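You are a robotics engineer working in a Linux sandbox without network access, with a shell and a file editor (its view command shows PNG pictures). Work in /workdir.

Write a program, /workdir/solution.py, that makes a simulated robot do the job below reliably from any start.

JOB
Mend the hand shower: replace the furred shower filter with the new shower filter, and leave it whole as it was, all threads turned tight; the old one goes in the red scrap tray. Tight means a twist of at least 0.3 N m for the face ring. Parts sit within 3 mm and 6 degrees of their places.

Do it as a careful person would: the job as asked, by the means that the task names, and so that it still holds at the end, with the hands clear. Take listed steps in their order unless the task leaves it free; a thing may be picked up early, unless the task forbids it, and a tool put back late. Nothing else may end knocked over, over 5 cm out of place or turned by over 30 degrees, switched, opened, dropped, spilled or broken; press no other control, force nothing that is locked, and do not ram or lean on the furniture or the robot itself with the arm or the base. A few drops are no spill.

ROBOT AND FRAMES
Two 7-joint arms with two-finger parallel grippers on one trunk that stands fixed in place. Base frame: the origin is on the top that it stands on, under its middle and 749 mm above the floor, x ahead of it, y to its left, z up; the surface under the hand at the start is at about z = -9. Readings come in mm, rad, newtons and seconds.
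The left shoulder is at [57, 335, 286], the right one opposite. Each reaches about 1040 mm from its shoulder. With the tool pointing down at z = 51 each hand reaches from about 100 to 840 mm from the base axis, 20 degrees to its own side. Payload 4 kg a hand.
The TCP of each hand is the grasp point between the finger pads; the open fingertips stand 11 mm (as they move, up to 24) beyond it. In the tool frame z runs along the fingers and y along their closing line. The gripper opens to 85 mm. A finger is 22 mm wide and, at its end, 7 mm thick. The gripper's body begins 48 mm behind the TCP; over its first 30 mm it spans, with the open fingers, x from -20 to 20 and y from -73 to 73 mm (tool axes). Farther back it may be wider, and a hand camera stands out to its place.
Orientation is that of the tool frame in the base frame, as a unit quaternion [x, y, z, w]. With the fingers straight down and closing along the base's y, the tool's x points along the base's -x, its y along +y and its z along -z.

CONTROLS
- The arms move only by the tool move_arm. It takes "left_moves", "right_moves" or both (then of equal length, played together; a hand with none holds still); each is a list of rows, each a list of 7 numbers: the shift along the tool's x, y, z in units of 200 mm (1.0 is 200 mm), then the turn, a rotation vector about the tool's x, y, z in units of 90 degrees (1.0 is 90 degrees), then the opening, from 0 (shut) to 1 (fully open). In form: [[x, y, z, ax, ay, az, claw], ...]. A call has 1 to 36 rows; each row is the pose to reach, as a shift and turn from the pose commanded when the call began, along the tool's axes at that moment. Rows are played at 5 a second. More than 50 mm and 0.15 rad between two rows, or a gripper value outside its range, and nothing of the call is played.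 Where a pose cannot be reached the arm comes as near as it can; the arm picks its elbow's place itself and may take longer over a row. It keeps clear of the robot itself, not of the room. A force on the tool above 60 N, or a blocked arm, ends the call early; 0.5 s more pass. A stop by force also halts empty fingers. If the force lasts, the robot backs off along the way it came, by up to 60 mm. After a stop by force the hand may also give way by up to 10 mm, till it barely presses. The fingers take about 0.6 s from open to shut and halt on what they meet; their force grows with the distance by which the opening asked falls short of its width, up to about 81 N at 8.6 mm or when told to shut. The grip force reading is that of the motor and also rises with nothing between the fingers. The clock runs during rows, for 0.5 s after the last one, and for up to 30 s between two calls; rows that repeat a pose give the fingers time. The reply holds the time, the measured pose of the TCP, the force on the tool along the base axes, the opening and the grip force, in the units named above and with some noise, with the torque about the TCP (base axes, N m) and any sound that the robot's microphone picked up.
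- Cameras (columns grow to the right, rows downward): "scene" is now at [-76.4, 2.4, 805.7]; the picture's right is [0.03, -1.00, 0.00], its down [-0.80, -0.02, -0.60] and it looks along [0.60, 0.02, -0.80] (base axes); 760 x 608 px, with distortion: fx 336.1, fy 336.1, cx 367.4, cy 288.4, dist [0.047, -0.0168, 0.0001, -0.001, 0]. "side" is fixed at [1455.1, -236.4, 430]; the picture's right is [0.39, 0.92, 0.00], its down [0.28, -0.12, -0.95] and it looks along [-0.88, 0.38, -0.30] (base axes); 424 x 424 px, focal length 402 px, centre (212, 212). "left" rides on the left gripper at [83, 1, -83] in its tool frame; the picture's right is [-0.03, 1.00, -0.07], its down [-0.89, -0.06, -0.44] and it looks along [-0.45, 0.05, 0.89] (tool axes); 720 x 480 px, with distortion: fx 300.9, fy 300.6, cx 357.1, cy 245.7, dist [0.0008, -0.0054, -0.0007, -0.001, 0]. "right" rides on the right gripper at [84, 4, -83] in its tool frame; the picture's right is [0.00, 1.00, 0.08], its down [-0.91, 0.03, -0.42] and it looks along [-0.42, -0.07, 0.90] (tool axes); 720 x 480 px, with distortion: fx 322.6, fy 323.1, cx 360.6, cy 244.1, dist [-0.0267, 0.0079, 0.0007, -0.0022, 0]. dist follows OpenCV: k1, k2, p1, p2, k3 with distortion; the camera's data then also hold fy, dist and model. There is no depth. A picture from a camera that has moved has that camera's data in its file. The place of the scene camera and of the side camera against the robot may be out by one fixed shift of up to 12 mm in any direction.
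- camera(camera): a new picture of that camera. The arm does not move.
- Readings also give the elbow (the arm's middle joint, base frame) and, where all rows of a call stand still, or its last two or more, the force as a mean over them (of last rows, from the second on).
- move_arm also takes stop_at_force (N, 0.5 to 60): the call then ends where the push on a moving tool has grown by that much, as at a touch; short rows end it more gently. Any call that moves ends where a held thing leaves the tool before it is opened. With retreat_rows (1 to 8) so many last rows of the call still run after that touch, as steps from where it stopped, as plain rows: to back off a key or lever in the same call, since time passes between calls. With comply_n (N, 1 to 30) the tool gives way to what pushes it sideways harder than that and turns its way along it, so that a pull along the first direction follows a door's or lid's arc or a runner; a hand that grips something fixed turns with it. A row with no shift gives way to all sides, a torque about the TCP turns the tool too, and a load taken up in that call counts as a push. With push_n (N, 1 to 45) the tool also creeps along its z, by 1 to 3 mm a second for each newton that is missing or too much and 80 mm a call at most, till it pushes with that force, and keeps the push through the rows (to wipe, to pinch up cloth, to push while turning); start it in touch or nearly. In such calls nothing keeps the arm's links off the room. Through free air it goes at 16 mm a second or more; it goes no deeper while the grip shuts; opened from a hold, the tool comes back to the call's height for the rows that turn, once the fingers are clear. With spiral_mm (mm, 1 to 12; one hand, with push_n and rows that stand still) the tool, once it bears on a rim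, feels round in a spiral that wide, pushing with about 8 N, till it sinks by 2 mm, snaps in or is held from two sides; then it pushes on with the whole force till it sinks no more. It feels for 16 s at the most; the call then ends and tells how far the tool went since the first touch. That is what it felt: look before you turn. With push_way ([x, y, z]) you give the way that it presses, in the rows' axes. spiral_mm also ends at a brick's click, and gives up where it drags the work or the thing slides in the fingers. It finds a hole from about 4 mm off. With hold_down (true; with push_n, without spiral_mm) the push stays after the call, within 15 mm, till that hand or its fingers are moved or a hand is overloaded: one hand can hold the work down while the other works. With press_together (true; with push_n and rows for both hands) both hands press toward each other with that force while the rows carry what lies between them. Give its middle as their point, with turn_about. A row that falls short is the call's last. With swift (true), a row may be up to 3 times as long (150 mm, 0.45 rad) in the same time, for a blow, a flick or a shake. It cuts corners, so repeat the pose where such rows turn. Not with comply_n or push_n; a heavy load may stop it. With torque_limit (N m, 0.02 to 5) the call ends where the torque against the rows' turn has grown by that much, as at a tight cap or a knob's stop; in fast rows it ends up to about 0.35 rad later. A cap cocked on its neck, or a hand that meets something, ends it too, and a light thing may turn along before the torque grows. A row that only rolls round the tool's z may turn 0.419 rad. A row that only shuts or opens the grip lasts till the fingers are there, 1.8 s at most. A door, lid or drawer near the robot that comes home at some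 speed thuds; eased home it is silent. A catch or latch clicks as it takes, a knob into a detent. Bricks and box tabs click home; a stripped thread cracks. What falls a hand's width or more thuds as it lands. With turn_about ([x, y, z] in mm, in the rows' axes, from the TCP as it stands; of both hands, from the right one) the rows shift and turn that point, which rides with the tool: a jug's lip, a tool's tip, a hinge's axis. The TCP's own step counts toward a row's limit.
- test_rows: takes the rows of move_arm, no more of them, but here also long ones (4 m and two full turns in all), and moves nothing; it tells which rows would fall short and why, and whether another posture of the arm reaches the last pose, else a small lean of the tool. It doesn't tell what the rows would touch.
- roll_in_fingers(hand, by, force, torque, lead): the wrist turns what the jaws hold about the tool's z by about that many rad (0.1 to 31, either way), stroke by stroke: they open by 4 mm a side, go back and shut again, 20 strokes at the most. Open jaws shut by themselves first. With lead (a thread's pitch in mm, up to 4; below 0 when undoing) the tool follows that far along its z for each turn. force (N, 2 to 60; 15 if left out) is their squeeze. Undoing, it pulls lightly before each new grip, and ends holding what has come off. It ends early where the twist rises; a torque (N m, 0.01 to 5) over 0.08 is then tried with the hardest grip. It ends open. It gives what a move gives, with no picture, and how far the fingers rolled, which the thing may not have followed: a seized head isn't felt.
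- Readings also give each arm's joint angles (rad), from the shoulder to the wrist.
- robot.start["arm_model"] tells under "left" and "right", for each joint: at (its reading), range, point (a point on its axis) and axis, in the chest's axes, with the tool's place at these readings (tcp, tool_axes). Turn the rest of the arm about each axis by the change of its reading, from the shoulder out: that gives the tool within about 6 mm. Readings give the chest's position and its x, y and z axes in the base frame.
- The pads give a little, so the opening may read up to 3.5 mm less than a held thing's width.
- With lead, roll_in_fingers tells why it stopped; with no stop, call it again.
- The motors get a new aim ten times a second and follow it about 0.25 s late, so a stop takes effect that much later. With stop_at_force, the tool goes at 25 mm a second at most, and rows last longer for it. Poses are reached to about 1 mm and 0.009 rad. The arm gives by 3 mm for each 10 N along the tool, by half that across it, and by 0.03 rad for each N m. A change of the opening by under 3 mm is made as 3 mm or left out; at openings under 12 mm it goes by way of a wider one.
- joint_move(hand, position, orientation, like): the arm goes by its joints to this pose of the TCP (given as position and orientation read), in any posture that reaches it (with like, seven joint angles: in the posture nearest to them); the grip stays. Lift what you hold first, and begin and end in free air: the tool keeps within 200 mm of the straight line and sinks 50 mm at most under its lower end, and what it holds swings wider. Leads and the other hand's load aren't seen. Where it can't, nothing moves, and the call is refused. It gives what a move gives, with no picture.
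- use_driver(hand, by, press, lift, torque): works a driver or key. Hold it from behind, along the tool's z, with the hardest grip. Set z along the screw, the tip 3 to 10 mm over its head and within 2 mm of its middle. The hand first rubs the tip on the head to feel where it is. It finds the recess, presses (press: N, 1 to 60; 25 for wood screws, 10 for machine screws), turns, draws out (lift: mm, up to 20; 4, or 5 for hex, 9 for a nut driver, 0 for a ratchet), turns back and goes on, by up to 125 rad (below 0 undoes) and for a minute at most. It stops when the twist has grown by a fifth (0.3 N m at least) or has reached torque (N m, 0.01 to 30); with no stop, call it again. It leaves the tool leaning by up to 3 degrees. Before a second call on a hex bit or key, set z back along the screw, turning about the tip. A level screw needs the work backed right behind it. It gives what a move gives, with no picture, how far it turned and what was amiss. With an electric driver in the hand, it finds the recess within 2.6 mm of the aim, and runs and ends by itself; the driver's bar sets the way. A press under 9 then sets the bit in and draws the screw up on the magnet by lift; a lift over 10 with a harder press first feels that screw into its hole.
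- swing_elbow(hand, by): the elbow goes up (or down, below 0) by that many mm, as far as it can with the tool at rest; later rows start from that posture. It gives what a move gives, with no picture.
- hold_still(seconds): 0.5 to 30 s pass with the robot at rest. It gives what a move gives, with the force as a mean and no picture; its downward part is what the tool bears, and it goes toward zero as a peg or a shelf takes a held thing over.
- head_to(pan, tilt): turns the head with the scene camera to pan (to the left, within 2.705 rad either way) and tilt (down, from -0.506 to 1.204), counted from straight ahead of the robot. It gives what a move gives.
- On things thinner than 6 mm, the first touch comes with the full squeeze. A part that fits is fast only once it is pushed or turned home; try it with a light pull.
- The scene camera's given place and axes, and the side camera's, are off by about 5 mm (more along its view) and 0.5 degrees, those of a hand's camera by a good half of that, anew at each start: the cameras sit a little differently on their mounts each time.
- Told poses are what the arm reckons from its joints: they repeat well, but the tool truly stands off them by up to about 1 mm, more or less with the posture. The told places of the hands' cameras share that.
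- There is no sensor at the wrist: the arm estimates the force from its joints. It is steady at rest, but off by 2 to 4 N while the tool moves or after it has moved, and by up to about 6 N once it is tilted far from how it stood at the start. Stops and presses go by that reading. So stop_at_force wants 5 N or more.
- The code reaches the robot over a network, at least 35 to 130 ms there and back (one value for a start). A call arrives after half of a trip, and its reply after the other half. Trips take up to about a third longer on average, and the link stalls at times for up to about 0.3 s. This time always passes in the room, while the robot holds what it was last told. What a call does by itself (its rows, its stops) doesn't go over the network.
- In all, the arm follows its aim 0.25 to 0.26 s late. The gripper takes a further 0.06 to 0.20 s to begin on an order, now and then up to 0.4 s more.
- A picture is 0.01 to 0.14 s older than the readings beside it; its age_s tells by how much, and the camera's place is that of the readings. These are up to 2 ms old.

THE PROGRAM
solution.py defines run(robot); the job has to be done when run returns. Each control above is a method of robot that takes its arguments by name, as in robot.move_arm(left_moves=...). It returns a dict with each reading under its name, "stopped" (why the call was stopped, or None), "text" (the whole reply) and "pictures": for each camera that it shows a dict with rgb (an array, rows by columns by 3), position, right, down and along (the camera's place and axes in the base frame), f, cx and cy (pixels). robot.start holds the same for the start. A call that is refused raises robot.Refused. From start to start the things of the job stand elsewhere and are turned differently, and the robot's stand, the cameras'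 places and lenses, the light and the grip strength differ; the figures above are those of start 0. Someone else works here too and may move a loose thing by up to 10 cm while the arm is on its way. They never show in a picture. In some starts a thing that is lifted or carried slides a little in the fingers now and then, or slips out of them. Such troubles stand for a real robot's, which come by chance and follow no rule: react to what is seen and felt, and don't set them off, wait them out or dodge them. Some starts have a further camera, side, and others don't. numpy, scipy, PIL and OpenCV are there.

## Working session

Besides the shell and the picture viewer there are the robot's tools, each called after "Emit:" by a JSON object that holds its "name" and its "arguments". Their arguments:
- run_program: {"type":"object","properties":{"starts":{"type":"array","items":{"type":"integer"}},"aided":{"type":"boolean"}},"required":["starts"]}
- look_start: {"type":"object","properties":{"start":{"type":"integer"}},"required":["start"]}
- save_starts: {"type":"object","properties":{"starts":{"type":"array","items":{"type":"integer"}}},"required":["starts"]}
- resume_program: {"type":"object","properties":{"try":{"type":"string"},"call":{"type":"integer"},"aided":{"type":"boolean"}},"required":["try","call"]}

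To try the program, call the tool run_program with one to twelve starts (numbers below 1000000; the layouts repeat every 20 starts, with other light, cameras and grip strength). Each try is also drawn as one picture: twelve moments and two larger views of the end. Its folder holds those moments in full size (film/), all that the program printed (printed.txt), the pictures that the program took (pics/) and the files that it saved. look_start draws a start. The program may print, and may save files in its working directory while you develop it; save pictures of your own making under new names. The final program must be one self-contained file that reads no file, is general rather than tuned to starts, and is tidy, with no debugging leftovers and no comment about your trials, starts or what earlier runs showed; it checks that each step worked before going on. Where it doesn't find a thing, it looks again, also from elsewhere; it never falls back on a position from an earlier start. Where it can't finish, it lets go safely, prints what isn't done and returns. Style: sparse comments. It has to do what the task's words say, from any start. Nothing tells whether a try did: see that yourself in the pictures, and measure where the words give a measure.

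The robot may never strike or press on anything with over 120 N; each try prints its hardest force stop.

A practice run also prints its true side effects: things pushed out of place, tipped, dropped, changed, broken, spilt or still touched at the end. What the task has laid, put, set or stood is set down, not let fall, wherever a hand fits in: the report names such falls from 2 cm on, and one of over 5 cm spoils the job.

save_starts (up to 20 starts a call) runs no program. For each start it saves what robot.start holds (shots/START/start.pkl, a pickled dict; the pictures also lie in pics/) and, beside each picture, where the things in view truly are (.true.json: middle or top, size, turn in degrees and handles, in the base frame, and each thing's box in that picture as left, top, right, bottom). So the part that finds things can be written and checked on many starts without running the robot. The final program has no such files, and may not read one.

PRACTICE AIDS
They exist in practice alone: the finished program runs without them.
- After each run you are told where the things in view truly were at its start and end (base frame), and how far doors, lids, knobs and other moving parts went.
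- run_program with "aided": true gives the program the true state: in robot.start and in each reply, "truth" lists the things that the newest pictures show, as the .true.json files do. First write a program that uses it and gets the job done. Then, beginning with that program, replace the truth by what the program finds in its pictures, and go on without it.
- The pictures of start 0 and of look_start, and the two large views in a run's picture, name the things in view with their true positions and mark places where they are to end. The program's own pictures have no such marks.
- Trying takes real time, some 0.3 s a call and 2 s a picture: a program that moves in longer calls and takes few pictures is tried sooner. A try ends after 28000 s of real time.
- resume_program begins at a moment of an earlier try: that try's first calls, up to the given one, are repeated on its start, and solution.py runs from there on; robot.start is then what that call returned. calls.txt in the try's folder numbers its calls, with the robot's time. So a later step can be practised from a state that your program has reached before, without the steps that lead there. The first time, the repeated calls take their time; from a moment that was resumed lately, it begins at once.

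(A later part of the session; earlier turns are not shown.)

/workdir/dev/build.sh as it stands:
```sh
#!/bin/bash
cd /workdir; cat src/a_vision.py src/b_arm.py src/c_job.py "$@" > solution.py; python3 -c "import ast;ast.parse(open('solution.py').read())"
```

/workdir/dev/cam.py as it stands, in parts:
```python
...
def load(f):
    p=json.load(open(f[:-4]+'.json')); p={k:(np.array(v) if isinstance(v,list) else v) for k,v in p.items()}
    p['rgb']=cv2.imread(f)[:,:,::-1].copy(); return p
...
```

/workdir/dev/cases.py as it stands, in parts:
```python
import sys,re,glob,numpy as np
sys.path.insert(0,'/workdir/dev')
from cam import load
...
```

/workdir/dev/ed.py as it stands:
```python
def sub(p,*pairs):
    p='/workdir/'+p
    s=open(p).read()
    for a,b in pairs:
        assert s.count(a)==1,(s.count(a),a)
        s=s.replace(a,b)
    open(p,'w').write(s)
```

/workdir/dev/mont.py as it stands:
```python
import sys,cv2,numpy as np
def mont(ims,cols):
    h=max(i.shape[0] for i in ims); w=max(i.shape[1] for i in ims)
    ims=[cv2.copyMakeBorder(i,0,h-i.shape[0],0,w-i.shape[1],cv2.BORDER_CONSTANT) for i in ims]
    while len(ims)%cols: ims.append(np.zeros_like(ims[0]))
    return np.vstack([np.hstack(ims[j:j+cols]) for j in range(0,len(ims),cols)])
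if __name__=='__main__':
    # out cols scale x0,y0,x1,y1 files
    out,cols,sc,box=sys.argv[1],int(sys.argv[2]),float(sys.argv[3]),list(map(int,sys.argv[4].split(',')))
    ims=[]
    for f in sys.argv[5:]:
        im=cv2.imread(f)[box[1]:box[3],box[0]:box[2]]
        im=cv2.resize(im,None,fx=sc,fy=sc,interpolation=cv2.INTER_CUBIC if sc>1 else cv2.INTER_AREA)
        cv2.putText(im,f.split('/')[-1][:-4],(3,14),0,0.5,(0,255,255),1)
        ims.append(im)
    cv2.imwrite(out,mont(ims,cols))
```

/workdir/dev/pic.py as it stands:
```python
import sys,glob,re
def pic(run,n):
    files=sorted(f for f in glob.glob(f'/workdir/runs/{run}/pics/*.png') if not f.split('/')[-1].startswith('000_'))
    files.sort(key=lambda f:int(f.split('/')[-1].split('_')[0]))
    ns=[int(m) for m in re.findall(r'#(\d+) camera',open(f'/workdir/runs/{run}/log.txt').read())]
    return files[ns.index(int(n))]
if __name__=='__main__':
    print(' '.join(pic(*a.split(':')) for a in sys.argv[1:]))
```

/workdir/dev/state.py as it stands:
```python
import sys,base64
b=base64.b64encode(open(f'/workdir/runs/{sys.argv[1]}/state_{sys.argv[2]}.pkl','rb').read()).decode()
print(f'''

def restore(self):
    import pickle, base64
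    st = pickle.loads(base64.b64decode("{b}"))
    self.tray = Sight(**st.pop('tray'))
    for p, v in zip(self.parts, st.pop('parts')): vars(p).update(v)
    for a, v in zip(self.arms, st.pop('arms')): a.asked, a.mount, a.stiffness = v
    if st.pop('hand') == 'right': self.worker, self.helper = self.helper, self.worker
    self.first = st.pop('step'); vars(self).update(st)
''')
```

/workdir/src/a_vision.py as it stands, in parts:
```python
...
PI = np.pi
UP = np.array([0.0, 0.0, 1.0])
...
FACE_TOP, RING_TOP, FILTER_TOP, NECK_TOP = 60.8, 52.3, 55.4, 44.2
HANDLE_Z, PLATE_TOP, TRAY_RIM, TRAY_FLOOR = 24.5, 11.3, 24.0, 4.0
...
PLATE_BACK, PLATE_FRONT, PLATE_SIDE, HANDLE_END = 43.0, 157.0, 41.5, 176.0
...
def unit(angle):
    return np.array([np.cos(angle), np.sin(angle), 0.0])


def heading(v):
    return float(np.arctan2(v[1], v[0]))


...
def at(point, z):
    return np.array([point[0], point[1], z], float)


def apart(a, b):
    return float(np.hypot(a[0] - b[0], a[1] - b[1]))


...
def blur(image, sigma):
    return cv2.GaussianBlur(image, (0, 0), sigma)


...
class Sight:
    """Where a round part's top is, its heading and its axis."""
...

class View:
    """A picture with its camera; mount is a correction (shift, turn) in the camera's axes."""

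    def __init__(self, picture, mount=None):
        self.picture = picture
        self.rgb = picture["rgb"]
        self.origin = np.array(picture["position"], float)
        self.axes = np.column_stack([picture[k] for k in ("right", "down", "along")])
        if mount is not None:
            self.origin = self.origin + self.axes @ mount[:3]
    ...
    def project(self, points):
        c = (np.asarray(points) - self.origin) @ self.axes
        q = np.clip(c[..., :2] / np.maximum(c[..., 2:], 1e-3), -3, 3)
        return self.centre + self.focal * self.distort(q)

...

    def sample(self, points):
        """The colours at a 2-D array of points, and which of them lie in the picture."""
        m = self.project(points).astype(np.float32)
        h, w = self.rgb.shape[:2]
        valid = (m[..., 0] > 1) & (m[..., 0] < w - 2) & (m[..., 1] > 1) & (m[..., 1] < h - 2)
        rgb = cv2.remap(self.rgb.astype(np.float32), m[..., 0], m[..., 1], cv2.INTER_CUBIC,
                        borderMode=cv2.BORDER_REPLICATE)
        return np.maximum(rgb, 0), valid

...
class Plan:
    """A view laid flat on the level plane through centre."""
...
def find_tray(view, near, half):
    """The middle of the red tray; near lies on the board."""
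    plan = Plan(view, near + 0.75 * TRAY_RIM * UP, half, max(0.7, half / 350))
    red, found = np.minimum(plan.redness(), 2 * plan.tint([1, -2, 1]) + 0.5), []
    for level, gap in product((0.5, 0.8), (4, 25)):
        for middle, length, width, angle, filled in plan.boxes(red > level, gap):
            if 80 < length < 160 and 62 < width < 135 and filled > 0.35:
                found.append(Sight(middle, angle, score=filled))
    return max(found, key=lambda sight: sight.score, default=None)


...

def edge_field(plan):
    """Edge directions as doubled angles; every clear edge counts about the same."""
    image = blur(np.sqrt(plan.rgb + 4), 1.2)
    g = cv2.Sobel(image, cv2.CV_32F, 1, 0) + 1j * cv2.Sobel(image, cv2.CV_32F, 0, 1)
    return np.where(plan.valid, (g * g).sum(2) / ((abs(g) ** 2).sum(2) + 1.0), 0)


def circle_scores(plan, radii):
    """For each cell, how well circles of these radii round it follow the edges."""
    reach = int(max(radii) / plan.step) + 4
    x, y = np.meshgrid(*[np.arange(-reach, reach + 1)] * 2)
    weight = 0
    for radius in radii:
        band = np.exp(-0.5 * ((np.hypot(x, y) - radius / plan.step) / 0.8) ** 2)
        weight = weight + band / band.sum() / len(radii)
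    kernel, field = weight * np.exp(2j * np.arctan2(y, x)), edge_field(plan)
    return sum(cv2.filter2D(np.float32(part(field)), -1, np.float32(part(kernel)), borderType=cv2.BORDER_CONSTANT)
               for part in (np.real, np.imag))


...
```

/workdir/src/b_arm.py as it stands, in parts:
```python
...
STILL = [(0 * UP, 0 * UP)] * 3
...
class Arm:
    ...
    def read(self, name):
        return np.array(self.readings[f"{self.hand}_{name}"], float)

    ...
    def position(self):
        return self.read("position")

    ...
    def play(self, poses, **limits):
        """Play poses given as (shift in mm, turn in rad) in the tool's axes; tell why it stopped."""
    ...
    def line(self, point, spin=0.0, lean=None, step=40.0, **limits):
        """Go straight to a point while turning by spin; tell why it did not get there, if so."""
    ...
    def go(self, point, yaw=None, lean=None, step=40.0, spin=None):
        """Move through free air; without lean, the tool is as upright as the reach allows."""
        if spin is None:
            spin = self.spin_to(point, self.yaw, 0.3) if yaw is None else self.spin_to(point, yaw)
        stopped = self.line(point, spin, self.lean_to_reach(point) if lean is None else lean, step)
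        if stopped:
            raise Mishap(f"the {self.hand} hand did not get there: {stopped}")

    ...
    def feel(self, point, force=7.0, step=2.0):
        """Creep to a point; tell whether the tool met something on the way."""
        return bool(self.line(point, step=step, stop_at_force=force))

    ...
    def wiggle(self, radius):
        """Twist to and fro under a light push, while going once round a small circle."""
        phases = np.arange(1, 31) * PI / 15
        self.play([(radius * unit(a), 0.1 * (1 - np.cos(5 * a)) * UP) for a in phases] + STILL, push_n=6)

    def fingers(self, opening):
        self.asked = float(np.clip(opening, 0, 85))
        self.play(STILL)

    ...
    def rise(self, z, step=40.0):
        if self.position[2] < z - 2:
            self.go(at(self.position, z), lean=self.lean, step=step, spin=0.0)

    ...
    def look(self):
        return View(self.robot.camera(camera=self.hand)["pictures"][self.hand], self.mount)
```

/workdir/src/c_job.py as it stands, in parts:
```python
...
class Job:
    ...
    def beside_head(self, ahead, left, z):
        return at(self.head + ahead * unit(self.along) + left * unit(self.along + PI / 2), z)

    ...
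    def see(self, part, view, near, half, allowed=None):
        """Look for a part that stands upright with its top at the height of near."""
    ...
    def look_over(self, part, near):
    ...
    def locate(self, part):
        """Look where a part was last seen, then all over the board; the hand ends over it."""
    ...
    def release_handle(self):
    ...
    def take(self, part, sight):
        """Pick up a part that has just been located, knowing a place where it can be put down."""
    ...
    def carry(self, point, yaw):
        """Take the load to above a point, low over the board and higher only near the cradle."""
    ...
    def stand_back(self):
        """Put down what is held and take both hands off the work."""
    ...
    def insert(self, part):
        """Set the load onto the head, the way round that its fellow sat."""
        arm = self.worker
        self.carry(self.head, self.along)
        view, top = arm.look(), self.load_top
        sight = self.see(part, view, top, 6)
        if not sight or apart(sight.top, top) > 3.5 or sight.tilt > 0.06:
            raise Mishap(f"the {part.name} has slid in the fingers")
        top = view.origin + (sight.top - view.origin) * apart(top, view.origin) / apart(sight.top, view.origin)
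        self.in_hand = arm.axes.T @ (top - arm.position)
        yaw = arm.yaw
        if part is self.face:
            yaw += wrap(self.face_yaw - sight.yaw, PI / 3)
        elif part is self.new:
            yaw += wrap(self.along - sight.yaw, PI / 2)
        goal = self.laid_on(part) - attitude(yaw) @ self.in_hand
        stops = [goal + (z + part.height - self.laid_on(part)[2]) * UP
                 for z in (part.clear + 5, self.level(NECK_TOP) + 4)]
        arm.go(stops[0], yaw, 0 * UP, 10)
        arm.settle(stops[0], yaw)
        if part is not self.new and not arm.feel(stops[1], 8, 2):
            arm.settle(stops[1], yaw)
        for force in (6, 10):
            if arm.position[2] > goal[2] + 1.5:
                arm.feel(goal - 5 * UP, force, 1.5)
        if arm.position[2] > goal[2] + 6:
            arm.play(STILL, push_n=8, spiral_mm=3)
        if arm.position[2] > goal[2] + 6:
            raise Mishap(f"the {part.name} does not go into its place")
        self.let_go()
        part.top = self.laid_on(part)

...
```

```bash
cd /workdir && cat > /tmp/e.py <<'E'
import sys; sys.path.insert(0,'/workdir/dev')
from ed import sub
sub('src/c_job.py',
('''        sight = self.see(part, view, top, 6)
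        if not sight or apart(sight.top, top) > 3.5 or sight.tilt > 0.06:
''','''        sight = clearest(self.see(part, view, top + slide * UP, 3.5) for slide in (0, -5, 5))
        if not sight or sight.tilt > 0.06:
'''),
('''        for force in (6, 10):
            if arm.position[2] > goal[2] + 1.5:
                arm.feel(goal - 5 * UP, force, 1.5)
        if arm.position[2] > goal[2] + 6:
            arm.play(STILL, push_n=8, spiral_mm=3)
''','''        arm.feel(goal - 9 * UP, 6, 1.5)
        if part is self.ring:
            arm.wiggle(0.5)
        for radius in (0.8, 1.5, 2.3):
            if arm.position[2] > goal[2] + 2:
                arm.wiggle(radius)
'''))
sub('src/a_vision.py',
('''class View:
''','''def clearest(sights):
    return max(filter(None, sights), key=lambda sight: sight.score, default=None)


class View:
'''),
('''    return max(found, key=lambda sight: sight.score, default=None)
''','''    return clearest(found)
'''))
E
python3 /tmp/e.py; grep -n "^ *> \(remove\|scrap\|fit\) " -A0 runs/018_start42/log.txt; ls runs/018_start42/*.pkl; python3 dev/mont.py v/a.png 2 1 0,0,720,480 $(python3 dev/pic.py 018_start42:$(awk '/> fit new filter/{p=1} p&&/camera/{print substr($1,2); exit}' runs/018_start42/log.txt)) $(python3 dev/pic.py 018_start42:$(awk '/> fit spray face/{p=1} p&&/camera/{print substr($1,2); exit}' runs/018_start42/log.txt))
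```

```text
43: > remove face ring
--
186: > remove spray face
--
243: > scrap furred filter
--
321: > fit new filter
--
403: > fit spray face
--
472: > fit face ring
runs/018_start42/state_109.pkl
runs/018_start42/state_132.pkl
runs/018_start42/state_168.pkl
runs/018_start42/state_207.pkl
runs/018_start42/state_238.pkl
runs/018_start42/state_25.pkl
```

View /workdir/v/a.png

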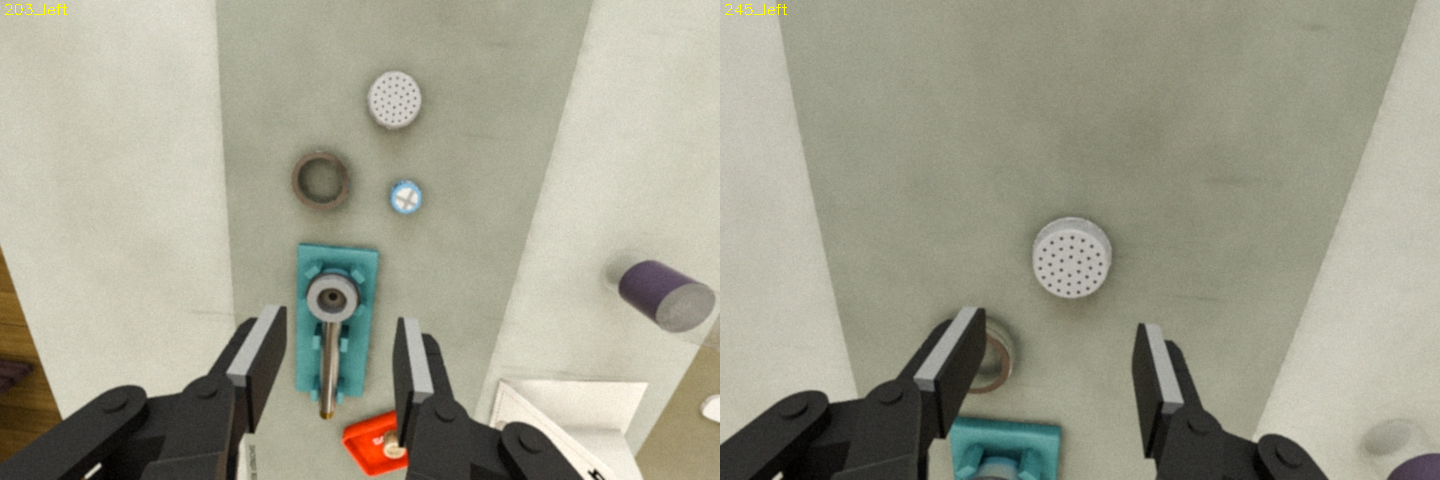

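```bash
cd /workdir && cat > dev/x3.py <<'E'

def run(robot):
    import os, pickle
    rng = np.random.default_rng(int.from_bytes(os.urandom(4), 'little'))
    job = Job(robot); restore(job); arm = job.worker
    job.locate(job.new)
    names = {job.new: 'new shower filter', job.face: 'spray face', job.ring: 'face ring'}
    for part in rng.permutation([job.new, job.face, job.ring]):
        try:
            for _ in range(3):
                job.take(part, job.look_over(part, part.top))
                d = rng.uniform(10, 53 + part.width / 2)
                p = job.head + d * unit(job.along + PI + rng.uniform(-1.5, 0.6))
                job.carry(p, job.along)
                arm.load = None
                arm.fingers(arm.opening + 12)
                job.robot.hold_still(seconds=1.5)
                arm.rise(job.hover + 30); arm.go(job.beside_head(-20, 0, 230), job.along); arm.look()
                t = _ST['truth'][names[part]]
                rel = [(t[:3] - job.head) @ unit(job.along + a) for a in (0, PI / 2)]
                print(part.name, f'd {d:.0f} ->', np.round(rel), f'z {t[2] - job.board:.0f} tilt {t[4]}')
                part.top = at(t, job.board + part.height)
                if t[4] > 3 or t[2] - job.board > 12: break
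        except Exception as e: print(part.name, repr(e)[:80]); job.stand_back()
    shots = []
    arm.fingers(85)
    for a, l, z, y in ((-90, 20, 230, 0), (30, 30, 230, 0), (20, 0, 140, 0), (0, 0, 140, 1.57), (0, 0, 140, -1.57), (-60, 0, 140, 0), (100, 0, 140, 0), (40, 70, 140, 0), (40, -70, 140, 0)):
        arm.go(job.beside_head(a, l, job.board + z), job.along + y)
        shots.append(arm.look().picture)
    pickle.dump(dict(shots=shots, truth=_ST['truth'], mount=arm.mount, head=job.head, along=job.along, board=job.board, scale=job.scale), open('drop.pkl', 'wb'))
E
python3 dev/state.py 018_start42 168 > /tmp/st.py; dev/build.sh /tmp/st.py dev/x3.py dev/log.py
```

```text
(no output)
```

Emit:
{"name": "resume_program", "arguments": {"try": "018_start42", "call": 168, "aided": true}}

```text
start 42: the program ran to its end; ended at 364 s after 89 calls; force stops 0; side effects: none; picture: runs/028_start42/film.png
truly, at the start (base frame, mm): new shower filter middle [382.0, 33.0, 11.0], turned 72.0 degrees; spray face middle [485.0, -27.0, 52.0], turned 0.0 degrees; face ring middle [485.0, -27.0, 44.0], turned 0.0 degrees; red scrap tray top [713.0, 63.0, 4.0], turned 122.0 degrees; tonic bottle middle [441.0, 284.0, 68.0], turned 127.0 degrees; hand shower body middle [558.0, -27.0, 28.0], turned 0.0 degrees; shower repair board middle [513.0, 11.0, 15.0], turned 0.0 degrees; red scrap tray middle [713.0, 63.0, 11.0], turned 122.0 degrees
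truly, at the end (base frame, mm): new shower filter middle [470.0, -17.0, 54.0], turned 84.0 degrees; spray face middle [431.0, 14.0, 15.0], turned 2.0 degrees; face ring middle [460.0, 46.0, 21.0], turned 167.0 degrees; furred shower filter middle [713.0, 65.0, 15.0], turned 15.0 degrees; red scrap tray top [713.0, 62.0, 4.0], turned 122.0 degrees; hand shower body middle [558.0, -27.0, 28.0], turned 0.0 degrees; shower repair board middle [513.0, 10.0, 15.0], turned 0.0 degrees; red scrap tray middle [713.0, 62.0, 11.0], turned 122.0 degrees; tonic bottle middle [441.0, 284.0, 68.0], turned 127.0 degrees
spray face d 69 -> [-54.  42.] z 15 tilt 17.0
face ring d 77 -> [-25.  74.] z 21 tilt 30.0
new filter d 18 -> [-15.  11.] z 54 tilt 0.0
```

Emit:
{"name": "resume_program", "arguments": {"try": "018_start42", "call": 168, "aided": true}}

```text
start 42: the program ran to its end; ended at 396 s after 104 calls; force stops 0; side effects: none; picture: runs/029_start42/film.png
truly, at the start (base frame, mm): new shower filter middle [382.0, 33.0, 11.0], turned 72.0 degrees; spray face middle [485.0, -27.0, 52.0], turned 0.0 degrees; face ring middle [485.0, -27.0, 44.0], turned 0.0 degrees; red scrap tray top [713.0, 63.0, 4.0], turned 122.0 degrees; tonic bottle middle [441.0, 284.0, 68.0], turned 127.0 degrees; hand shower body middle [558.0, -27.0, 28.0], turned 0.0 degrees; shower repair board middle [513.0, 11.0, 15.0], turned 0.0 degrees; red scrap tray middle [713.0, 63.0, 11.0], turned 122.0 degrees
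truly, at the end (base frame, mm): new shower filter middle [403.0, 13.0, 11.0], turned 65.0 degrees; spray face middle [399.0, -29.0, 9.0], turned -165.0 degrees; face ring middle [410.0, -46.0, 19.0], turned -171.0 degrees; furred shower filter middle [713.0, 65.0, 15.0], turned 15.0 degrees; red scrap tray top [713.0, 62.0, 4.0], turned 122.0 degrees; hand shower body middle [558.0, -27.0, 28.0], turned 0.0 degrees; shower repair board middle [513.0, 10.0, 15.0], turned 0.0 degrees; red scrap tray middle [713.0, 62.0, 11.0], turned 122.0 degrees; tonic bottle middle [441.0, 284.0, 68.0], turned 127.0 degrees
spray face d 44 -> [-77.   1.] z 18 tilt 146.0
new filter d 63 -> [-28.  64.] z 11 tilt 0.0
new filter d 64 -> [-82.  42.] z 11 tilt 180.0
face ring d 59 -> [-75. -17.] z 19 tilt 25.0
```

```bash
cd /workdir && cat > dev/crops.py <<'E'
import sys,pickle; sys.path.insert(0,'/workdir/dev')
from mont import mont
exec(open('/workdir/src/a_vision.py').read())
ims=[]
for r in sys.argv[1:]:
    d=pickle.load(open(f'/workdir/runs/{r}/drop.pkl','rb'))
    for name in ('new shower filter','spray face','face ring'):
        t=d['truth'][name]
        for k in (2,3,5):
            v=View(d['shots'][k],d['mount']); x,y=v.project(t[:3])
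            im=cv2.resize(cv2.getRectSubPix(v.rgb[:,:,::-1].copy(),(120,120),(float(x),float(y))),None,fx=2,fy=2,interpolation=cv2.INTER_CUBIC)
            cv2.putText(im,str(t[4]),(3,14),0,.5,(0,255,255)); ims.append(im)
cv2.imwrite('/workdir/v/a.png',mont(ims,6))
E
python3 dev/crops.py 028_start42 029_start42
```

```text
(no output)
```

View /workdir/v/a.png

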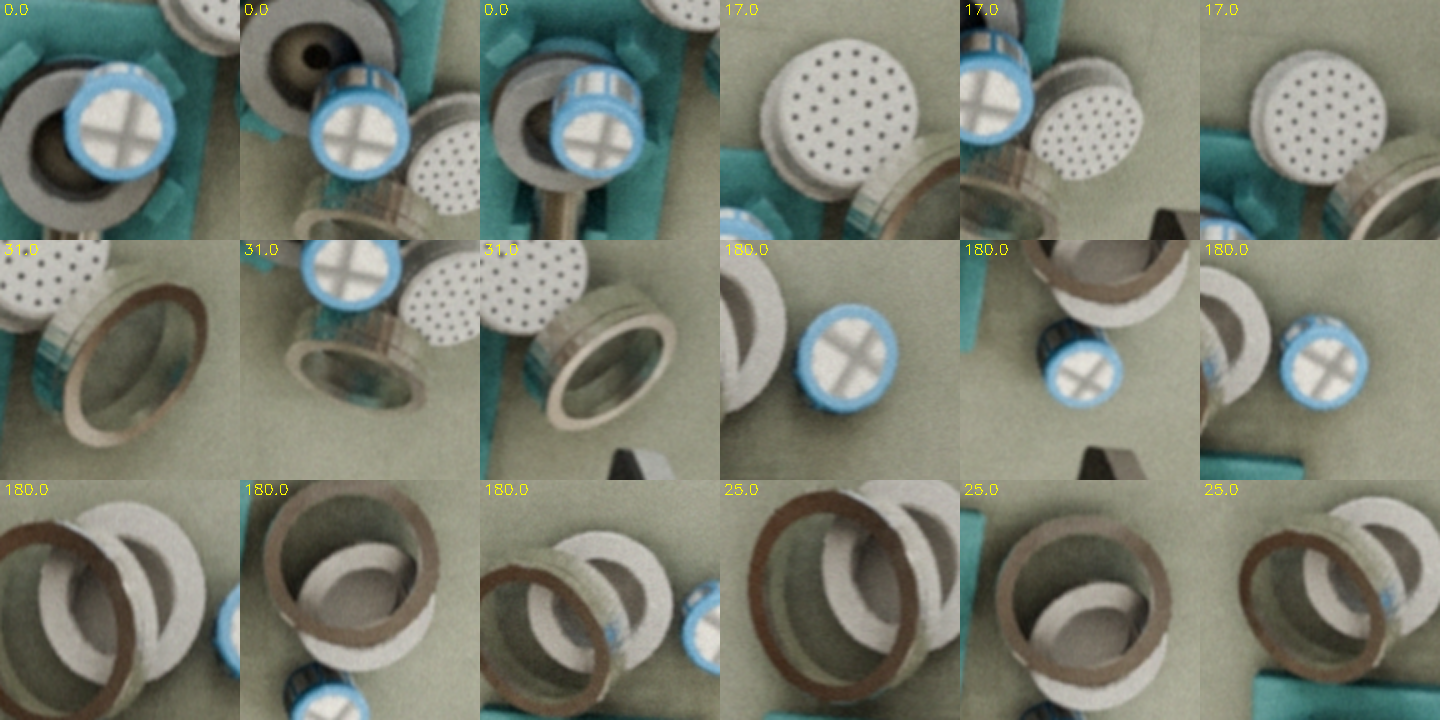

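```bash
cd /workdir && cat > dev/x3.py <<'E'

def run(robot):
    import os, pickle
    rng = np.random.default_rng(int.from_bytes(os.urandom(4), 'little'))
    job = Job(robot); restore(job); arm = job.worker
    names = {job.old: 'furred shower filter', job.new: 'new shower filter', job.face: 'spray face', job.ring: 'face ring'}
    cases = []
    job.locate(job.new)
    ways = rng.permutation([-1.9, -0.7, 0.5, 1.7])
    for part, way in zip([job.old, *rng.permutation([job.new, job.face, job.ring])], ways):
        try:
            for _ in range(3):
                job.take(part, job.look_over(part, part.top))
                if job.handle_held:
                    job.carry(job.beside_head(-75, 0, 0), job.along); job.release_handle()
                d = rng.uniform(15, 40 + part.width / 2)
                p = job.head + d * unit(job.along + PI + way + rng.uniform(-.3, .3))
                job.carry(p, job.along)
                arm.load = None
                arm.fingers(arm.opening + 12)
                job.robot.hold_still(seconds=1.5)
                arm.asked = 85; arm.rise(job.board + 140); shots = []
                for roll in np.sign(arm.roll) * np.array([2.1, 0.7, -0.7, -2.1]):
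                    arm.go(at(p, job.board + 140), spin=arm.side * (arm.roll - roll)); shots.append(arm.look().picture)
                t = _ST['truth'][names[part]]
                cases.append(dict(name=names[part], near=p, shots=shots, truth=dict(_ST['truth']), mount=arm.mount, head=job.head, along=job.along, board=job.board, scale=job.scale))
                print(part.name, f'd {d:.0f} moved {apart(t, p):.0f} z {t[2] - job.board:.0f} tilt {t[4]}', end='; ')
                part.top = at(t, job.board + part.height)
                if t[4] > 3 or t[2] - job.board > 12: break
        except Exception as e: print(part.name, repr(e)[:60]); job.stand_back()
    pickle.dump(cases, open('drops.pkl', 'wb'))
E
cat > dev/state.py <<'E'
import sys,base64,glob,pickle
# step-name part-name runs...  -> restore() that picks the state by the arms' place
states=[]
for r in sys.argv[3:]:
    for f in sorted(glob.glob(f'/workdir/runs/{r}/state_*.pkl'),key=lambda f:int(f.split('_')[-1][:-4])):
        st=pickle.load(open(f,'rb'))
        if st['step']==(sys.argv[1],sys.argv[2]):
            n=f.split('_')[-1][:-4]
            import re
            L=open(f'/workdir/runs/{r}/log.txt').read()
            t=[float(b) for a,b in re.findall(r'#(\d+) \w+ \w t([\d.]+)',L) if int(a)<=int(n)][-1]
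            states.append((t,st)); print(r,n,t,file=sys.stderr); break
b=base64.b64encode(pickle.dumps(states)).decode()
print(f'''

def restore(self):
    import pickle, base64
    self.worker.readings.update(self.robot.hold_still(seconds=0.5))
    st = min(pickle.loads(base64.b64decode("{b}")), key=lambda s: abs(s[0] + 1 - self.worker.readings['clock']))[1]
    self.tray = Sight(**st.pop('tray'))
    for p, v in zip(self.parts, st.pop('parts')): vars(p).update(v)
    for a, v in zip(self.arms, st.pop('arms')): a.asked, a.mount, a.stiffness = v
    if st.pop('hand') == 'right': self.worker, self.helper = self.helper, self.worker
    self.first = st.pop('step'); vars(self).update(st)
''')
E
python3 dev/state.py scrap "furred filter" 018_start4{0,1,2,3,4,5,6,7,8,9} 018_start5{0,1} >/dev/null
```

```text
018_start40 129 199.2
018_start41 125 217.9
018_start42 132 210.5
018_start43 130 206.4
018_start44 138 215.4
018_start45 130 204.8
018_start46 131 206.6
018_start47 139 225.5
018_start48 127 206.5
018_start49 135 213.7
018_start50 130 212.3
018_start51 130 209.3
```

```bash
cd /workdir && python3 dev/state.py scrap "furred filter" 018_start4{0,1,2,5,7} > /tmp/st.py 2>/dev/null; dev/build.sh /tmp/st.py dev/x3.py dev/log.py
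```

```text
(no output)
```

Emit:
{"name": "resume_program", "arguments": {"try": "018_start40", "call": 129, "aided": true}}

```text
start 40: the program ran to its end; ended at 361 s after 116 calls; force stops 0; side effects: none; picture: runs/030_start40/film.png
truly, at the start (base frame, mm): new shower filter middle [373.0, 60.0, 9.0], turned 153.0 degrees; spray face middle [515.0, 8.0, 49.0], turned 7.0 degrees; face ring middle [515.0, 8.0, 41.0], turned 7.0 degrees; red scrap tray top [736.0, 142.0, 3.0], turned -30.0 degrees; hand shower body middle [586.0, 17.0, 25.0], turned 7.0 degrees; bin liner roll middle [448.0, 354.0, 76.0], turned 131.0 degrees; shower repair board middle [538.0, 48.0, 12.0], turned 7.0 degrees; shampoo dispenser bottle middle [234.0, -332.0, 56.0], turned -19.0 degrees
truly, at the end (base frame, mm): new shower filter middle [366.0, 112.0, 9.0], turned 150.0 degrees; spray face middle [520.0, 79.0, 20.0], turned 95.0 degrees; face ring middle [563.0, 91.0, 6.0], turned 112.0 degrees; furred shower filter middle [494.0, -59.0, 12.0], turned 11.0 degrees; red scrap tray top [736.0, 142.0, 3.0], turned -30.0 degrees; hand shower body middle [587.0, 17.0, 25.0], turned 7.0 degrees; shower repair board middle [538.0, 48.0, 12.0], turned 7.0 degrees; red scrap tray middle [736.0, 142.0, 10.0], turned -30.0 degrees; bin liner roll middle [448.0, 354.0, 76.0], turned 131.0 degrees; shampoo dispenser bottle middle [234.0, -332.0, 56.0], turned -19.0 degrees
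furred filter d 53 moved 27 z 13 tilt 90.0; face ring d 26 moved 71 z 7 tilt 180.0; new filter Mishap('the new filter is no longer where it was seen')
spray face d 51 moved 53 z 21 tilt 102.0;
```

Emit:
{"name": "resume_program", "arguments": {"try": "018_start41", "call": 125, "aided": true}}

```text
start 41: the program ran to its end; ended at 464 s after 160 calls; force stops 0; side effects: wj shower filter on the floor; picture: runs/031_start41/film.png
truly, at the start (base frame, mm): new shower filter middle [473.0, 272.0, 19.0], turned -133.0 degrees; spray face middle [331.0, 182.0, 62.0], turned -122.0 degrees; face ring middle [331.0, 182.0, 53.0], turned -122.0 degrees; red scrap tray top [275.0, -106.0, 12.0], turned 154.0 degrees; hand shower body middle [291.0, 117.0, 36.0], turned -122.0 degrees; shower repair board middle [349.0, 136.0, 23.0], turned -122.0 degrees; red scrap tray middle [275.0, -106.0, 19.0], turned 154.0 degrees; hand shower leaflet middle [458.0, -241.0, 133.0], turned -119.0 degrees; sparkling water bottle middle [641.0, 52.0, 100.0], turned -127.0 degrees
truly, at the end (base frame, mm): new shower filter middle [353.0, 1316.0, -729.0], turned 66.0 degrees; spray face middle [377.0, 168.0, 33.0], turned -109.0 degrees; face ring middle [246.0, 211.0, 16.0], turned 98.0 degrees; furred shower filter middle [330.0, 59.0, 22.0], turned -179.0 degrees; red scrap tray top [274.0, -106.0, 12.0], turned 154.0 degrees; hand shower body middle [291.0, 117.0, 36.0], turned -122.0 degrees; shower repair board middle [349.0, 136.0, 23.0], turned -122.0 degrees; hand shower leaflet middle [458.0, -241.0, 133.0], turned -119.0 degrees; sparkling water bottle middle [641.0, 52.0, 100.0], turned -127.0 degrees; red scrap tray middle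 [274.0, -106.0, 19.0], turned 154.0 degrees
furred filter d 19 moved 105 z 14 tilt 90.0; new filter d 40 moved 83 z 11 tilt 0.0; new filter d 37 moved 1099 z -737 tilt 180.0; face ring d 20 moved 69 z 8 tilt 180.0; spray face d 42 moved 17 z 25 tilt 55.0;
```

Emit:
{"name": "resume_program", "arguments": {"try": "018_start42", "call": 132, "aided": true}}

```text
start 42: the program ran to its end; ended at 427 s after 149 calls; force stops 0; side effects: none; picture: runs/032_start42/film.png
truly, at the start (base frame, mm): new shower filter middle [382.0, 33.0, 11.0], turned 72.0 degrees; spray face middle [485.0, -27.0, 52.0], turned 0.0 degrees; face ring middle [485.0, -27.0, 44.0], turned 0.0 degrees; red scrap tray top [713.0, 63.0, 4.0], turned 122.0 degrees; tonic bottle middle [441.0, 284.0, 68.0], turned 127.0 degrees; hand shower body middle [558.0, -27.0, 28.0], turned 0.0 degrees; shower repair board middle [513.0, 11.0, 15.0], turned 0.0 degrees; red scrap tray middle [713.0, 63.0, 11.0], turned 122.0 degrees
truly, at the end (base frame, mm): new shower filter middle [474.0, -41.0, 54.0], turned 105.0 degrees; spray face middle [405.0, 22.0, 9.0], turned -167.0 degrees; face ring middle [503.0, 20.0, 24.0], turned 170.0 degrees; furred shower filter middle [536.0, -208.0, 3.0], turned 55.0 degrees; red scrap tray top [713.0, 62.0, 4.0], turned 122.0 degrees; hand shower body middle [557.0, -27.0, 28.0], turned 0.0 degrees; shower repair board middle [513.0, 10.0, 15.0], turned 0.0 degrees; red scrap tray middle [713.0, 62.0, 11.0], turned 122.0 degrees; tonic bottle middle [441.0, 284.0, 68.0], turned 127.0 degrees
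furred filter d 41 moved 145 z 3 tilt 0.0; furred filter Mishap('the furred filter could not be gripped')
face ring d 52 moved 2 z 24 tilt 41.0; spray face d 34 moved 62 z 9 tilt 180.0; new filter d 19 moved 2 z 54 tilt 0.0;
```

Emit:
{"name": "resume_program", "arguments": {"try": "018_start45", "call": 130, "aided": true}}

```text
start 45: the program ran to its end; ended at 404 s after 140 calls; force stops 0; side effects: none; picture: runs/033_start45/film.png
truly, at the start (base frame, mm): new shower filter middle [475.0, 69.0, 15.0], turned 144.0 degrees; spray face middle [535.0, -49.0, 57.0], turned 3.0 degrees; face ring middle [535.0, -49.0, 48.0], turned 3.0 degrees; red scrap tray top [770.0, 35.0, 8.0], turned 18.0 degrees; shampoo dispenser bottle middle [454.0, 277.0, 62.0], turned -162.0 degrees; hand shower body middle [609.0, -46.0, 32.0], turned 3.0 degrees; shower repair board middle [562.0, -9.0, 19.0], turned 3.0 degrees; hand shower leaflet middle [799.0, 279.0, 129.0], turned 4.0 degrees
truly, at the end (base frame, mm): new shower filter middle [415.0, -207.0, 11.0], turned -8.0 degrees; spray face middle [556.0, 4.0, 27.0], turned -1.0 degrees; face ring middle [489.0, -16.0, 27.0], turned 175.0 degrees; furred shower filter middle [540.0, -395.0, 11.0], turned -118.0 degrees; red scrap tray top [770.0, 35.0, 8.0], turned 18.0 degrees; hand shower body middle [610.0, -46.0, 32.0], turned 3.0 degrees; shower repair board middle [562.0, -9.0, 19.0], turned 3.0 degrees; red scrap tray middle [770.0, 35.0, 14.0], turned 18.0 degrees; shampoo dispenser bottle middle [454.0, 277.0, 62.0], turned -162.0 degrees; coffee water tank middle [857.0, -333.0, 91.0], turned -161.0 degrees
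furred filter d 39 moved 309 z 7 tilt 90.0; face ring d 57 moved 1 z 23 tilt 36.0; spray face d 55 moved 1 z 23 tilt 44.0; new filter d 42 moved 158 z 7 tilt 90.0;
```

Emit:
{"name": "resume_program", "arguments": {"try": "018_start47", "call": 139, "aided": true}}

```text
start 47: the program ran to its end; ended at 437 s after 138 calls; force stops 0; side effects: none; picture: runs/034_start47/film.png
truly, at the start (base frame, mm): new shower filter middle [311.0, 46.0, 9.0], turned -134.0 degrees; spray face middle [471.0, -60.0, 49.0], turned -4.0 degrees; face ring middle [471.0, -60.0, 41.0], turned -4.0 degrees; red scrap tray top [712.0, 0.0, 2.0], turned 38.0 degrees; tonic bottle middle [532.0, 287.0, 66.0], turned 30.0 degrees; hand shower body middle [543.0, -66.0, 25.0], turned -4.0 degrees; shower repair board middle [502.0, -26.0, 12.0], turned -4.0 degrees; red scrap tray middle [712.0, 0.0, 9.0], turned 38.0 degrees
truly, at the end (base frame, mm): new shower filter middle [462.0, 7.0, 9.0], turned -178.0 degrees; spray face middle [403.0, -24.0, 7.0], turned 126.0 degrees; face ring middle [407.0, -126.0, 6.0], turned 31.0 degrees; furred shower filter middle [451.0, -149.0, 12.0], turned 42.0 degrees; red scrap tray top [712.0, -1.0, 2.0], turned 38.0 degrees; hand shower body middle [542.0, -67.0, 25.0], turned -4.0 degrees; shower repair board middle [502.0, -26.0, 12.0], turned -4.0 degrees; red scrap tray middle [712.0, -1.0, 9.0], turned 38.0 degrees; tonic bottle middle [532.0, 287.0, 66.0], turned 30.0 degrees
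furred filter d 37 moved 50 z 15 tilt 90.0; new filter d 21 moved 50 z 12 tilt 180.0; spray face d 37 moved 40 z 10 tilt 180.0; face ring d 24 moved 68 z 9 tilt 180.0;
```

```bash
cd /workdir && cat > dev/drops.py <<'E'
import sys,pickle,glob; sys.path.insert(0,'/workdir/dev')
from mont import mont
import cam
exec(open('/workdir/src/a_vision.py').read())
CASES=[c for f in sorted(glob.glob('/workdir/runs/*/drops.pkl')) for c in pickle.load(open(f,'rb'))]
E
cat > /tmp/t4.py <<'E'
exec(open('dev/drops.py').read())
ims=[]
for c in CASES:
    t=c['truth'][c['name']]
    if t[4]==180 and 'filter' not in c['name'] and len(ims)<4:
        vs=[View(p,c['mount']) for p in c['shots']]; v=min(vs,key=lambda v:apart(v.origin,t))
        pl=Plan(v,at(t,c['board']+16.4*c['scale']),35*c['scale'],0.2*c['scale']); im=np.clip(pl.rgb,0,255).astype(np.uint8)[:350,:350,::-1].copy()
        for k in range(0,351,25): cv2.line(im,(k,170),(k,180),(0,255,255))
        ims.append(im)
for c in CASES:
    t=c['truth'][c['name']]
    if 80<t[4]<120 and apart(t,c['near'])<120:
        vs=[View(p,c['mount']) for p in c['shots']]
        ims.append(mont([cv2.resize(cv2.getRectSubPix(v.rgb[:,:,::-1].copy(),(80,80),tuple(map(float,v.project(t[:3])))),(175,175),interpolation=cv2.INTER_CUBIC) for v in vs],2))
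cv2.imwrite('v/a.png',mont(ims,4))
E
python3 /tmp/t4.py
```

```text
(no output)
```

View /workdir/v/a.png

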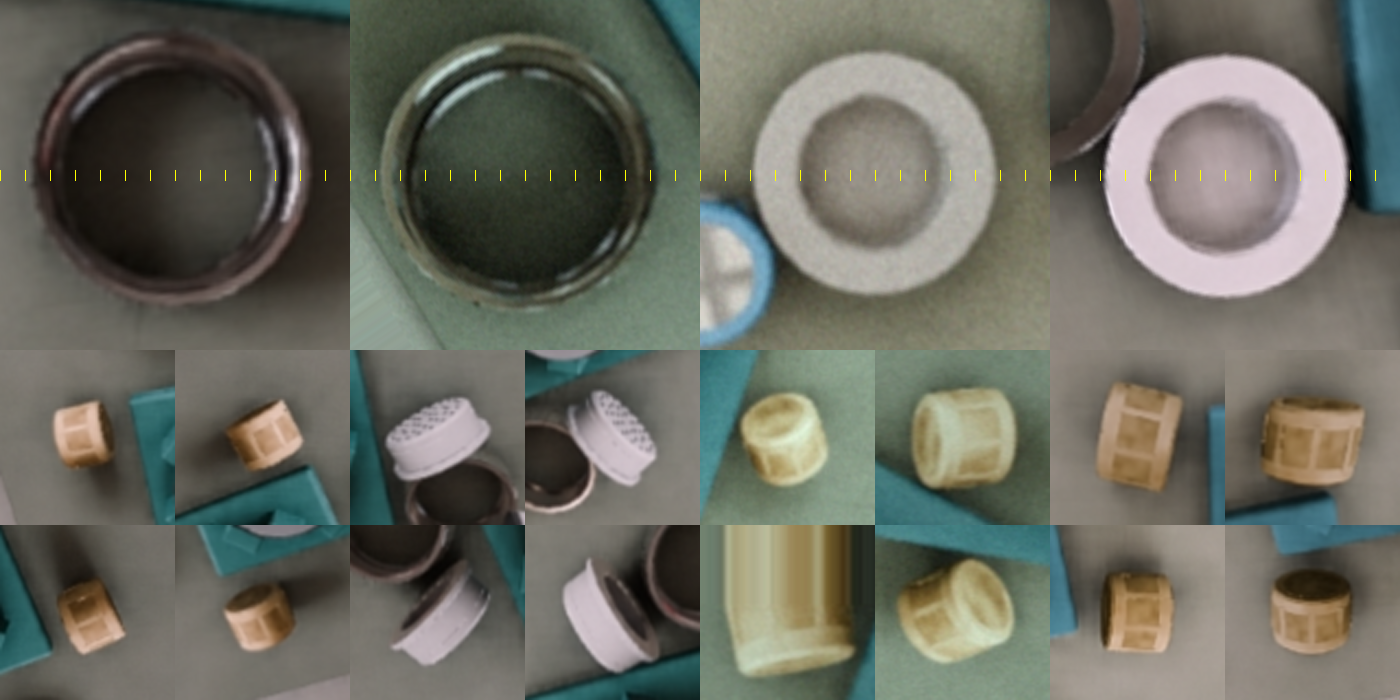

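```bash
cd /workdir && cp -r src bak/src_018b && cat > /tmp/e.py <<'E'
import sys; sys.path.insert(0,'/workdir/dev')
from ed import sub
sub('src/a_vision.py',
('''def edge_field(plan):
    """Edge directions as doubled angles; every clear edge counts about the same."""
    image = blur(np.sqrt(plan.rgb + 4), 1.2)
    g = cv2.Sobel(image, cv2.CV_32F, 1, 0) + 1j * cv2.Sobel(image, cv2.CV_32F, 0, 1)
    return np.where(plan.valid, (g * g).sum(2) / ((abs(g) ** 2).sum(2) + 1.0), 0)
''','''def edge_field(rgb, sigma=1.2, faint=1.0):
    """Edge directions as doubled angles; every clear edge counts about the same."""
    image = blur(np.sqrt(np.float32(rgb) + 4), sigma)
    g = cv2.Sobel(image, cv2.CV_32F, 1, 0) + 1j * cv2.Sobel(image, cv2.CV_32F, 0, 1)
    return (g * g).sum(2) / ((abs(g) ** 2).sum(2) + faint ** 2)
'''),
('''np.arctan2(y, x)), edge_field(plan)''','''np.arctan2(y, x)), edge_field(plan.rgb) * plan.valid'''))
open('/workdir/src/a_vision.py','a').write('''

def rim_scores(views, fields, poses, rims, count):
    """How well the rims (height, radius, on the outside) of a part at each pose (middle, axis) follow the edges."""
    middles, axes = poses[:, :3], normalised(poses[:, 3:])
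    first = normalised(np.cross(axes, [0.6, 0.8, 0.01]))
    angles = np.arange(count)[:, None, None] * 2 * PI / count
    out = np.cos(angles) * first + np.sin(angles) * np.cross(axes, first)
    total, weight = 0.0, 2.0 * count
    for (view, field), (height, radius, outside) in product(zip(views, fields), rims):
        points = middles + height * axes + radius * out
        pixels, back = view.project(points), view.origin - points
        seen = view.shows(pixels) & ((height * (back * axes).sum(2) > 0) | (outside * (back * out).sum(2) > 0))
        x, y = np.moveaxis(np.round(pixels).astype(int), 2, 0) * seen
        tangent = (np.roll(pixels, 1, 0) - np.roll(pixels, -1, 0)) @ [1, 1j] + 1e-6
        total = total - (seen * np.real(field[y, x] * tangent.conj() / tangent)).sum(0)
        weight = weight + seen.sum(0)
    return total / weight


def find_fallen(views, near, half, rims, allowed):
    """The pose of a round part that may lie any way up; near lies on the board, and the first rim is the top's."""
    rng, count = np.random.default_rng(0), 160000
    height, radius, _ = rims[0]
    axes = normalised(rng.normal(size=(count, 3)) * [1, 1, radius / height])
    rest = height * abs(axes[:, 2]) + radius * np.hypot(*axes.T[:2]) + NECK_TOP * rng.random(count) ** 4
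    poses = np.column_stack([near[:2] + rng.uniform(-half, half, (count, 2)), near[2] + rest, axes])
    for sigma, faint, points, keep, rounds in ((3.5, 2, 10, 3000, 12), (2, 3, 16, 300, 50), (1, 4, 32, 40, 150)):
        fields = [edge_field(view.rgb, sigma, faint) for view in views]

        def merit(tried):
            return np.concatenate([rim_scores(views, fields, some, rims, points) * allowed(some[:, :3])
                                   for some in np.array_split(tried, len(tried) // 1000 + 1)])

        poses = poses[merit(poses).argsort()[-keep:]]
        poses = np.vstack([poses, poses * [1, 1, 1, -1, -1, -1]])
        scores = merit(poses)
        for _ in range(rounds):
            tried = poses + sigma * rng.random() * rng.normal(size=poses.shape) / np.repeat([1, radius], 3)
            gained = merit(tried)
            poses, scores = np.where((gained > scores)[:, None], tried, poses), np.maximum(gained, scores)
    middle, axis = poses[scores.argmax(), :3], normalised(poses[scores.argmax(), 3:])
    return Sight(middle + height * axis, axis=axis, score=float(scores.max()))
''')
sub('src/a_vision.py',
('''def heading(v):''','''def normalised(v):
    return v / np.linalg.norm(v, axis=-1, keepdims=True)


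def heading(v):'''),
('''    def sample(self, points):
''','''    def shows(self, pixels):
        h, w = self.rgb.shape[:2]
        return (pixels[..., 0] > 1) & (pixels[..., 0] < w - 2) & (pixels[..., 1] > 1) & (pixels[..., 1] < h - 2)

    def sample(self, points):
'''),
('''        h, w = self.rgb.shape[:2]
        valid = (m[..., 0] > 1) & (m[..., 0] < w - 2) & (m[..., 1] > 1) & (m[..., 1] < h - 2)
''',''),
('''return np.maximum(rgb, 0), valid''','''return np.maximum(rgb, 0), self.shows(m)'''))
E
python3 /tmp/e.py; nproc; cat > dev/t_fall.py <<'E'
import os; os.environ['OMP_NUM_THREADS']=os.environ['OPENBLAS_NUM_THREADS']='1'
exec(open('/workdir/dev/drops.py').read())
import time, multiprocessing as mp
F=[(10.55,13.7,1),(10.55,10.65,0),(-10.55,13.7,1),(-10.55,10.65,0)]
RIMS={'face ring':[(8.15,27.3,1),(8.15,21.7,0),(-8.15,27.3,1),(-8.15,24.5,0)],'spray face':[(8.3,21.5,1),(-8.3,24.2,1),(-8.3,15.2,0)],'new shower filter':F,'furred shower filter':F}
def one(i):
    cv2.setNumThreads(1)
    c=CASES[i]; t=c['truth'][c['name']]; s=c['scale']; t0=time.time()
    rims=np.array(RIMS[c['name']])*s
    solids=[(at(c['head'],c['board']+NECK_TOP*s),27)]+[(c['truth'][n][:3]+RIMS[n][0][0]*UP,RIMS[n][0][1]) for n in RIMS if n!=c['name']]
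    def allowed(p): return np.all([(np.linalg.norm((p-top)[:,:2],axis=1)>r+5)|(p[:,2]>top[2]+5) for top,r in solids],0)&(p[:,2]>c['board']-4)
    r=find_fallen([View(p,c['mount']) for p in c['shots']],at(c['near'],c['board']),120,rims,allowed)
    m=r.top-rims[0,0]*r.axis
    return f"{i} {c['name'][:8]} d{apart(t,c['near']):.0f} z{t[2]-c['board']:.0f} tilt {t[4]:.0f} -> {np.degrees(r.tilt):.0f} err {np.round(m-t[:3]).astype(int).tolist()} sc {r.score:.2f} {time.time()-t0:.0f}s"
with mp.Pool(os.cpu_count()) as p: print('\n'.join(p.map(one,[int(a) for a in sys.argv[1:]] or range(len(CASES)),1)))
E
python3 dev/t_fall.py
```

```text
2
0 furred s d27 z13 tilt 90 -> 93 err [-2, 0, 1] sc 0.52 6s
1 face rin d71 z7 tilt 180 -> 176 err [0, -2, 0] sc 0.53 6s
2 spray fa d53 z21 tilt 102 -> 101 err [-1, -3, 0] sc 0.50 5s
3 furred s d105 z14 tilt 90 -> 82 err [-58, 32, -1] sc 0.52 6s
4 new show d83 z11 tilt 0 -> 4 err [0, 0, -1] sc 0.50 6s
5 new show d1099 z-737 tilt 180 -> 102 err [-75, -1221, 754] sc 0.44 6s
6 face rin d69 z8 tilt 180 -> 173 err [-2, 0, 0] sc 0.45 6s
7 spray fa d17 z25 tilt 55 -> 56 err [0, 0, -1] sc 0.46 5s
8 furred s d145 z3 tilt 0 -> 102 err [31, 181, 12] sc 0.51 6s
9 face rin d2 z24 tilt 41 -> 40 err [0, 0, 0] sc 0.56 6s
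10 spray fa d62 z9 tilt 180 -> 178 err [-1, 0, -1] sc 0.68 5s
11 new show d2 z54 tilt 0 -> 0 err [0, 0, 0] sc 0.55 6s
12 furred s d309 z7 tilt 90 -> 80 err [82, 351, 6] sc 0.53 6s
13 face rin d1 z23 tilt 36 -> 34 err [0, -1, -1] sc 0.46 6s
14 spray fa d1 z23 tilt 44 -> 43 err [0, 0, -2] sc 0.56 5s
15 new show d158 z7 tilt 90 -> 88 err [0, 0, -2] sc 0.56 6s
16 furred s d50 z15 tilt 90 -> 90 err [0, 1, -1] sc 0.59 6s
17 new show d50 z12 tilt 180 -> 178 err [1, 1, -1] sc 0.60 6s
18 spray fa d40 z10 tilt 180 -> 178 err [0, 1, -2] sc 0.73 5s
19 face rin d68 z9 tilt 180 -> 178 err [-1, 0, -1] sc 0.43 6s
```

```bash
cd /workdir && cat > /tmp/e.py <<'E'
import sys; sys.path.insert(0,'/workdir/dev')
from ed import sub
sub('dev/t_fall.py',
('''&(p[:,2]>c['board']-4)
''','''&(p[:,2]>c['board']-4)&~((from_cradle(p)<6)&(p[:,2]<c['board']+PLATE_TOP+6))&~((abs((p-c['head'])@unit(c['along']+PI/2))<22)&(from_cradle(p)<6)&(p[:,2]<c['board']+40))
    def from_cradle(points):
        ahead, left = ((points - c['head']) @ unit(c['along'] + a) for a in (0, PI / 2))
        return np.hypot(np.maximum(np.maximum(-PLATE_BACK * s - ahead, ahead - HANDLE_END * s), 0), np.maximum(abs(left) - PLATE_SIDE * s, 0))
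'''),(''' {time.time()-t0:.0f}s"''',''' at {[int((m-c['head'])@unit(c['along']+a)) for a in (0,PI/2)]} {m[2]-c['board']:.0f}"'''))
E
python3 /tmp/e.py; python3 dev/t_fall.py 0 3 4 5 8 12
```

```text
0 furred s d27 z13 tilt 90 -> 93 err [-2, 0, 1] sc 0.52 at [-31, -63] 13
3 furred s d105 z14 tilt 90 -> 93 err [-2, 0, 0] sc 0.44 at [104, 62] 14
4 new show d83 z11 tilt 0 -> 177 err [0, 0, -1] sc 0.50 at [-81, -92] 10
5 new show d1099 z-737 tilt 180 -> 82 err [-55, -1190, 779] sc 0.39 at [63, 1] 43
8 furred s d145 z3 tilt 0 -> 103 err [39, 175, 37] sc 0.43 at [90, -2] 40
12 furred s d309 z7 tilt 90 -> 107 err [86, 341, 45] sc 0.47 at [89, -8] 52
```

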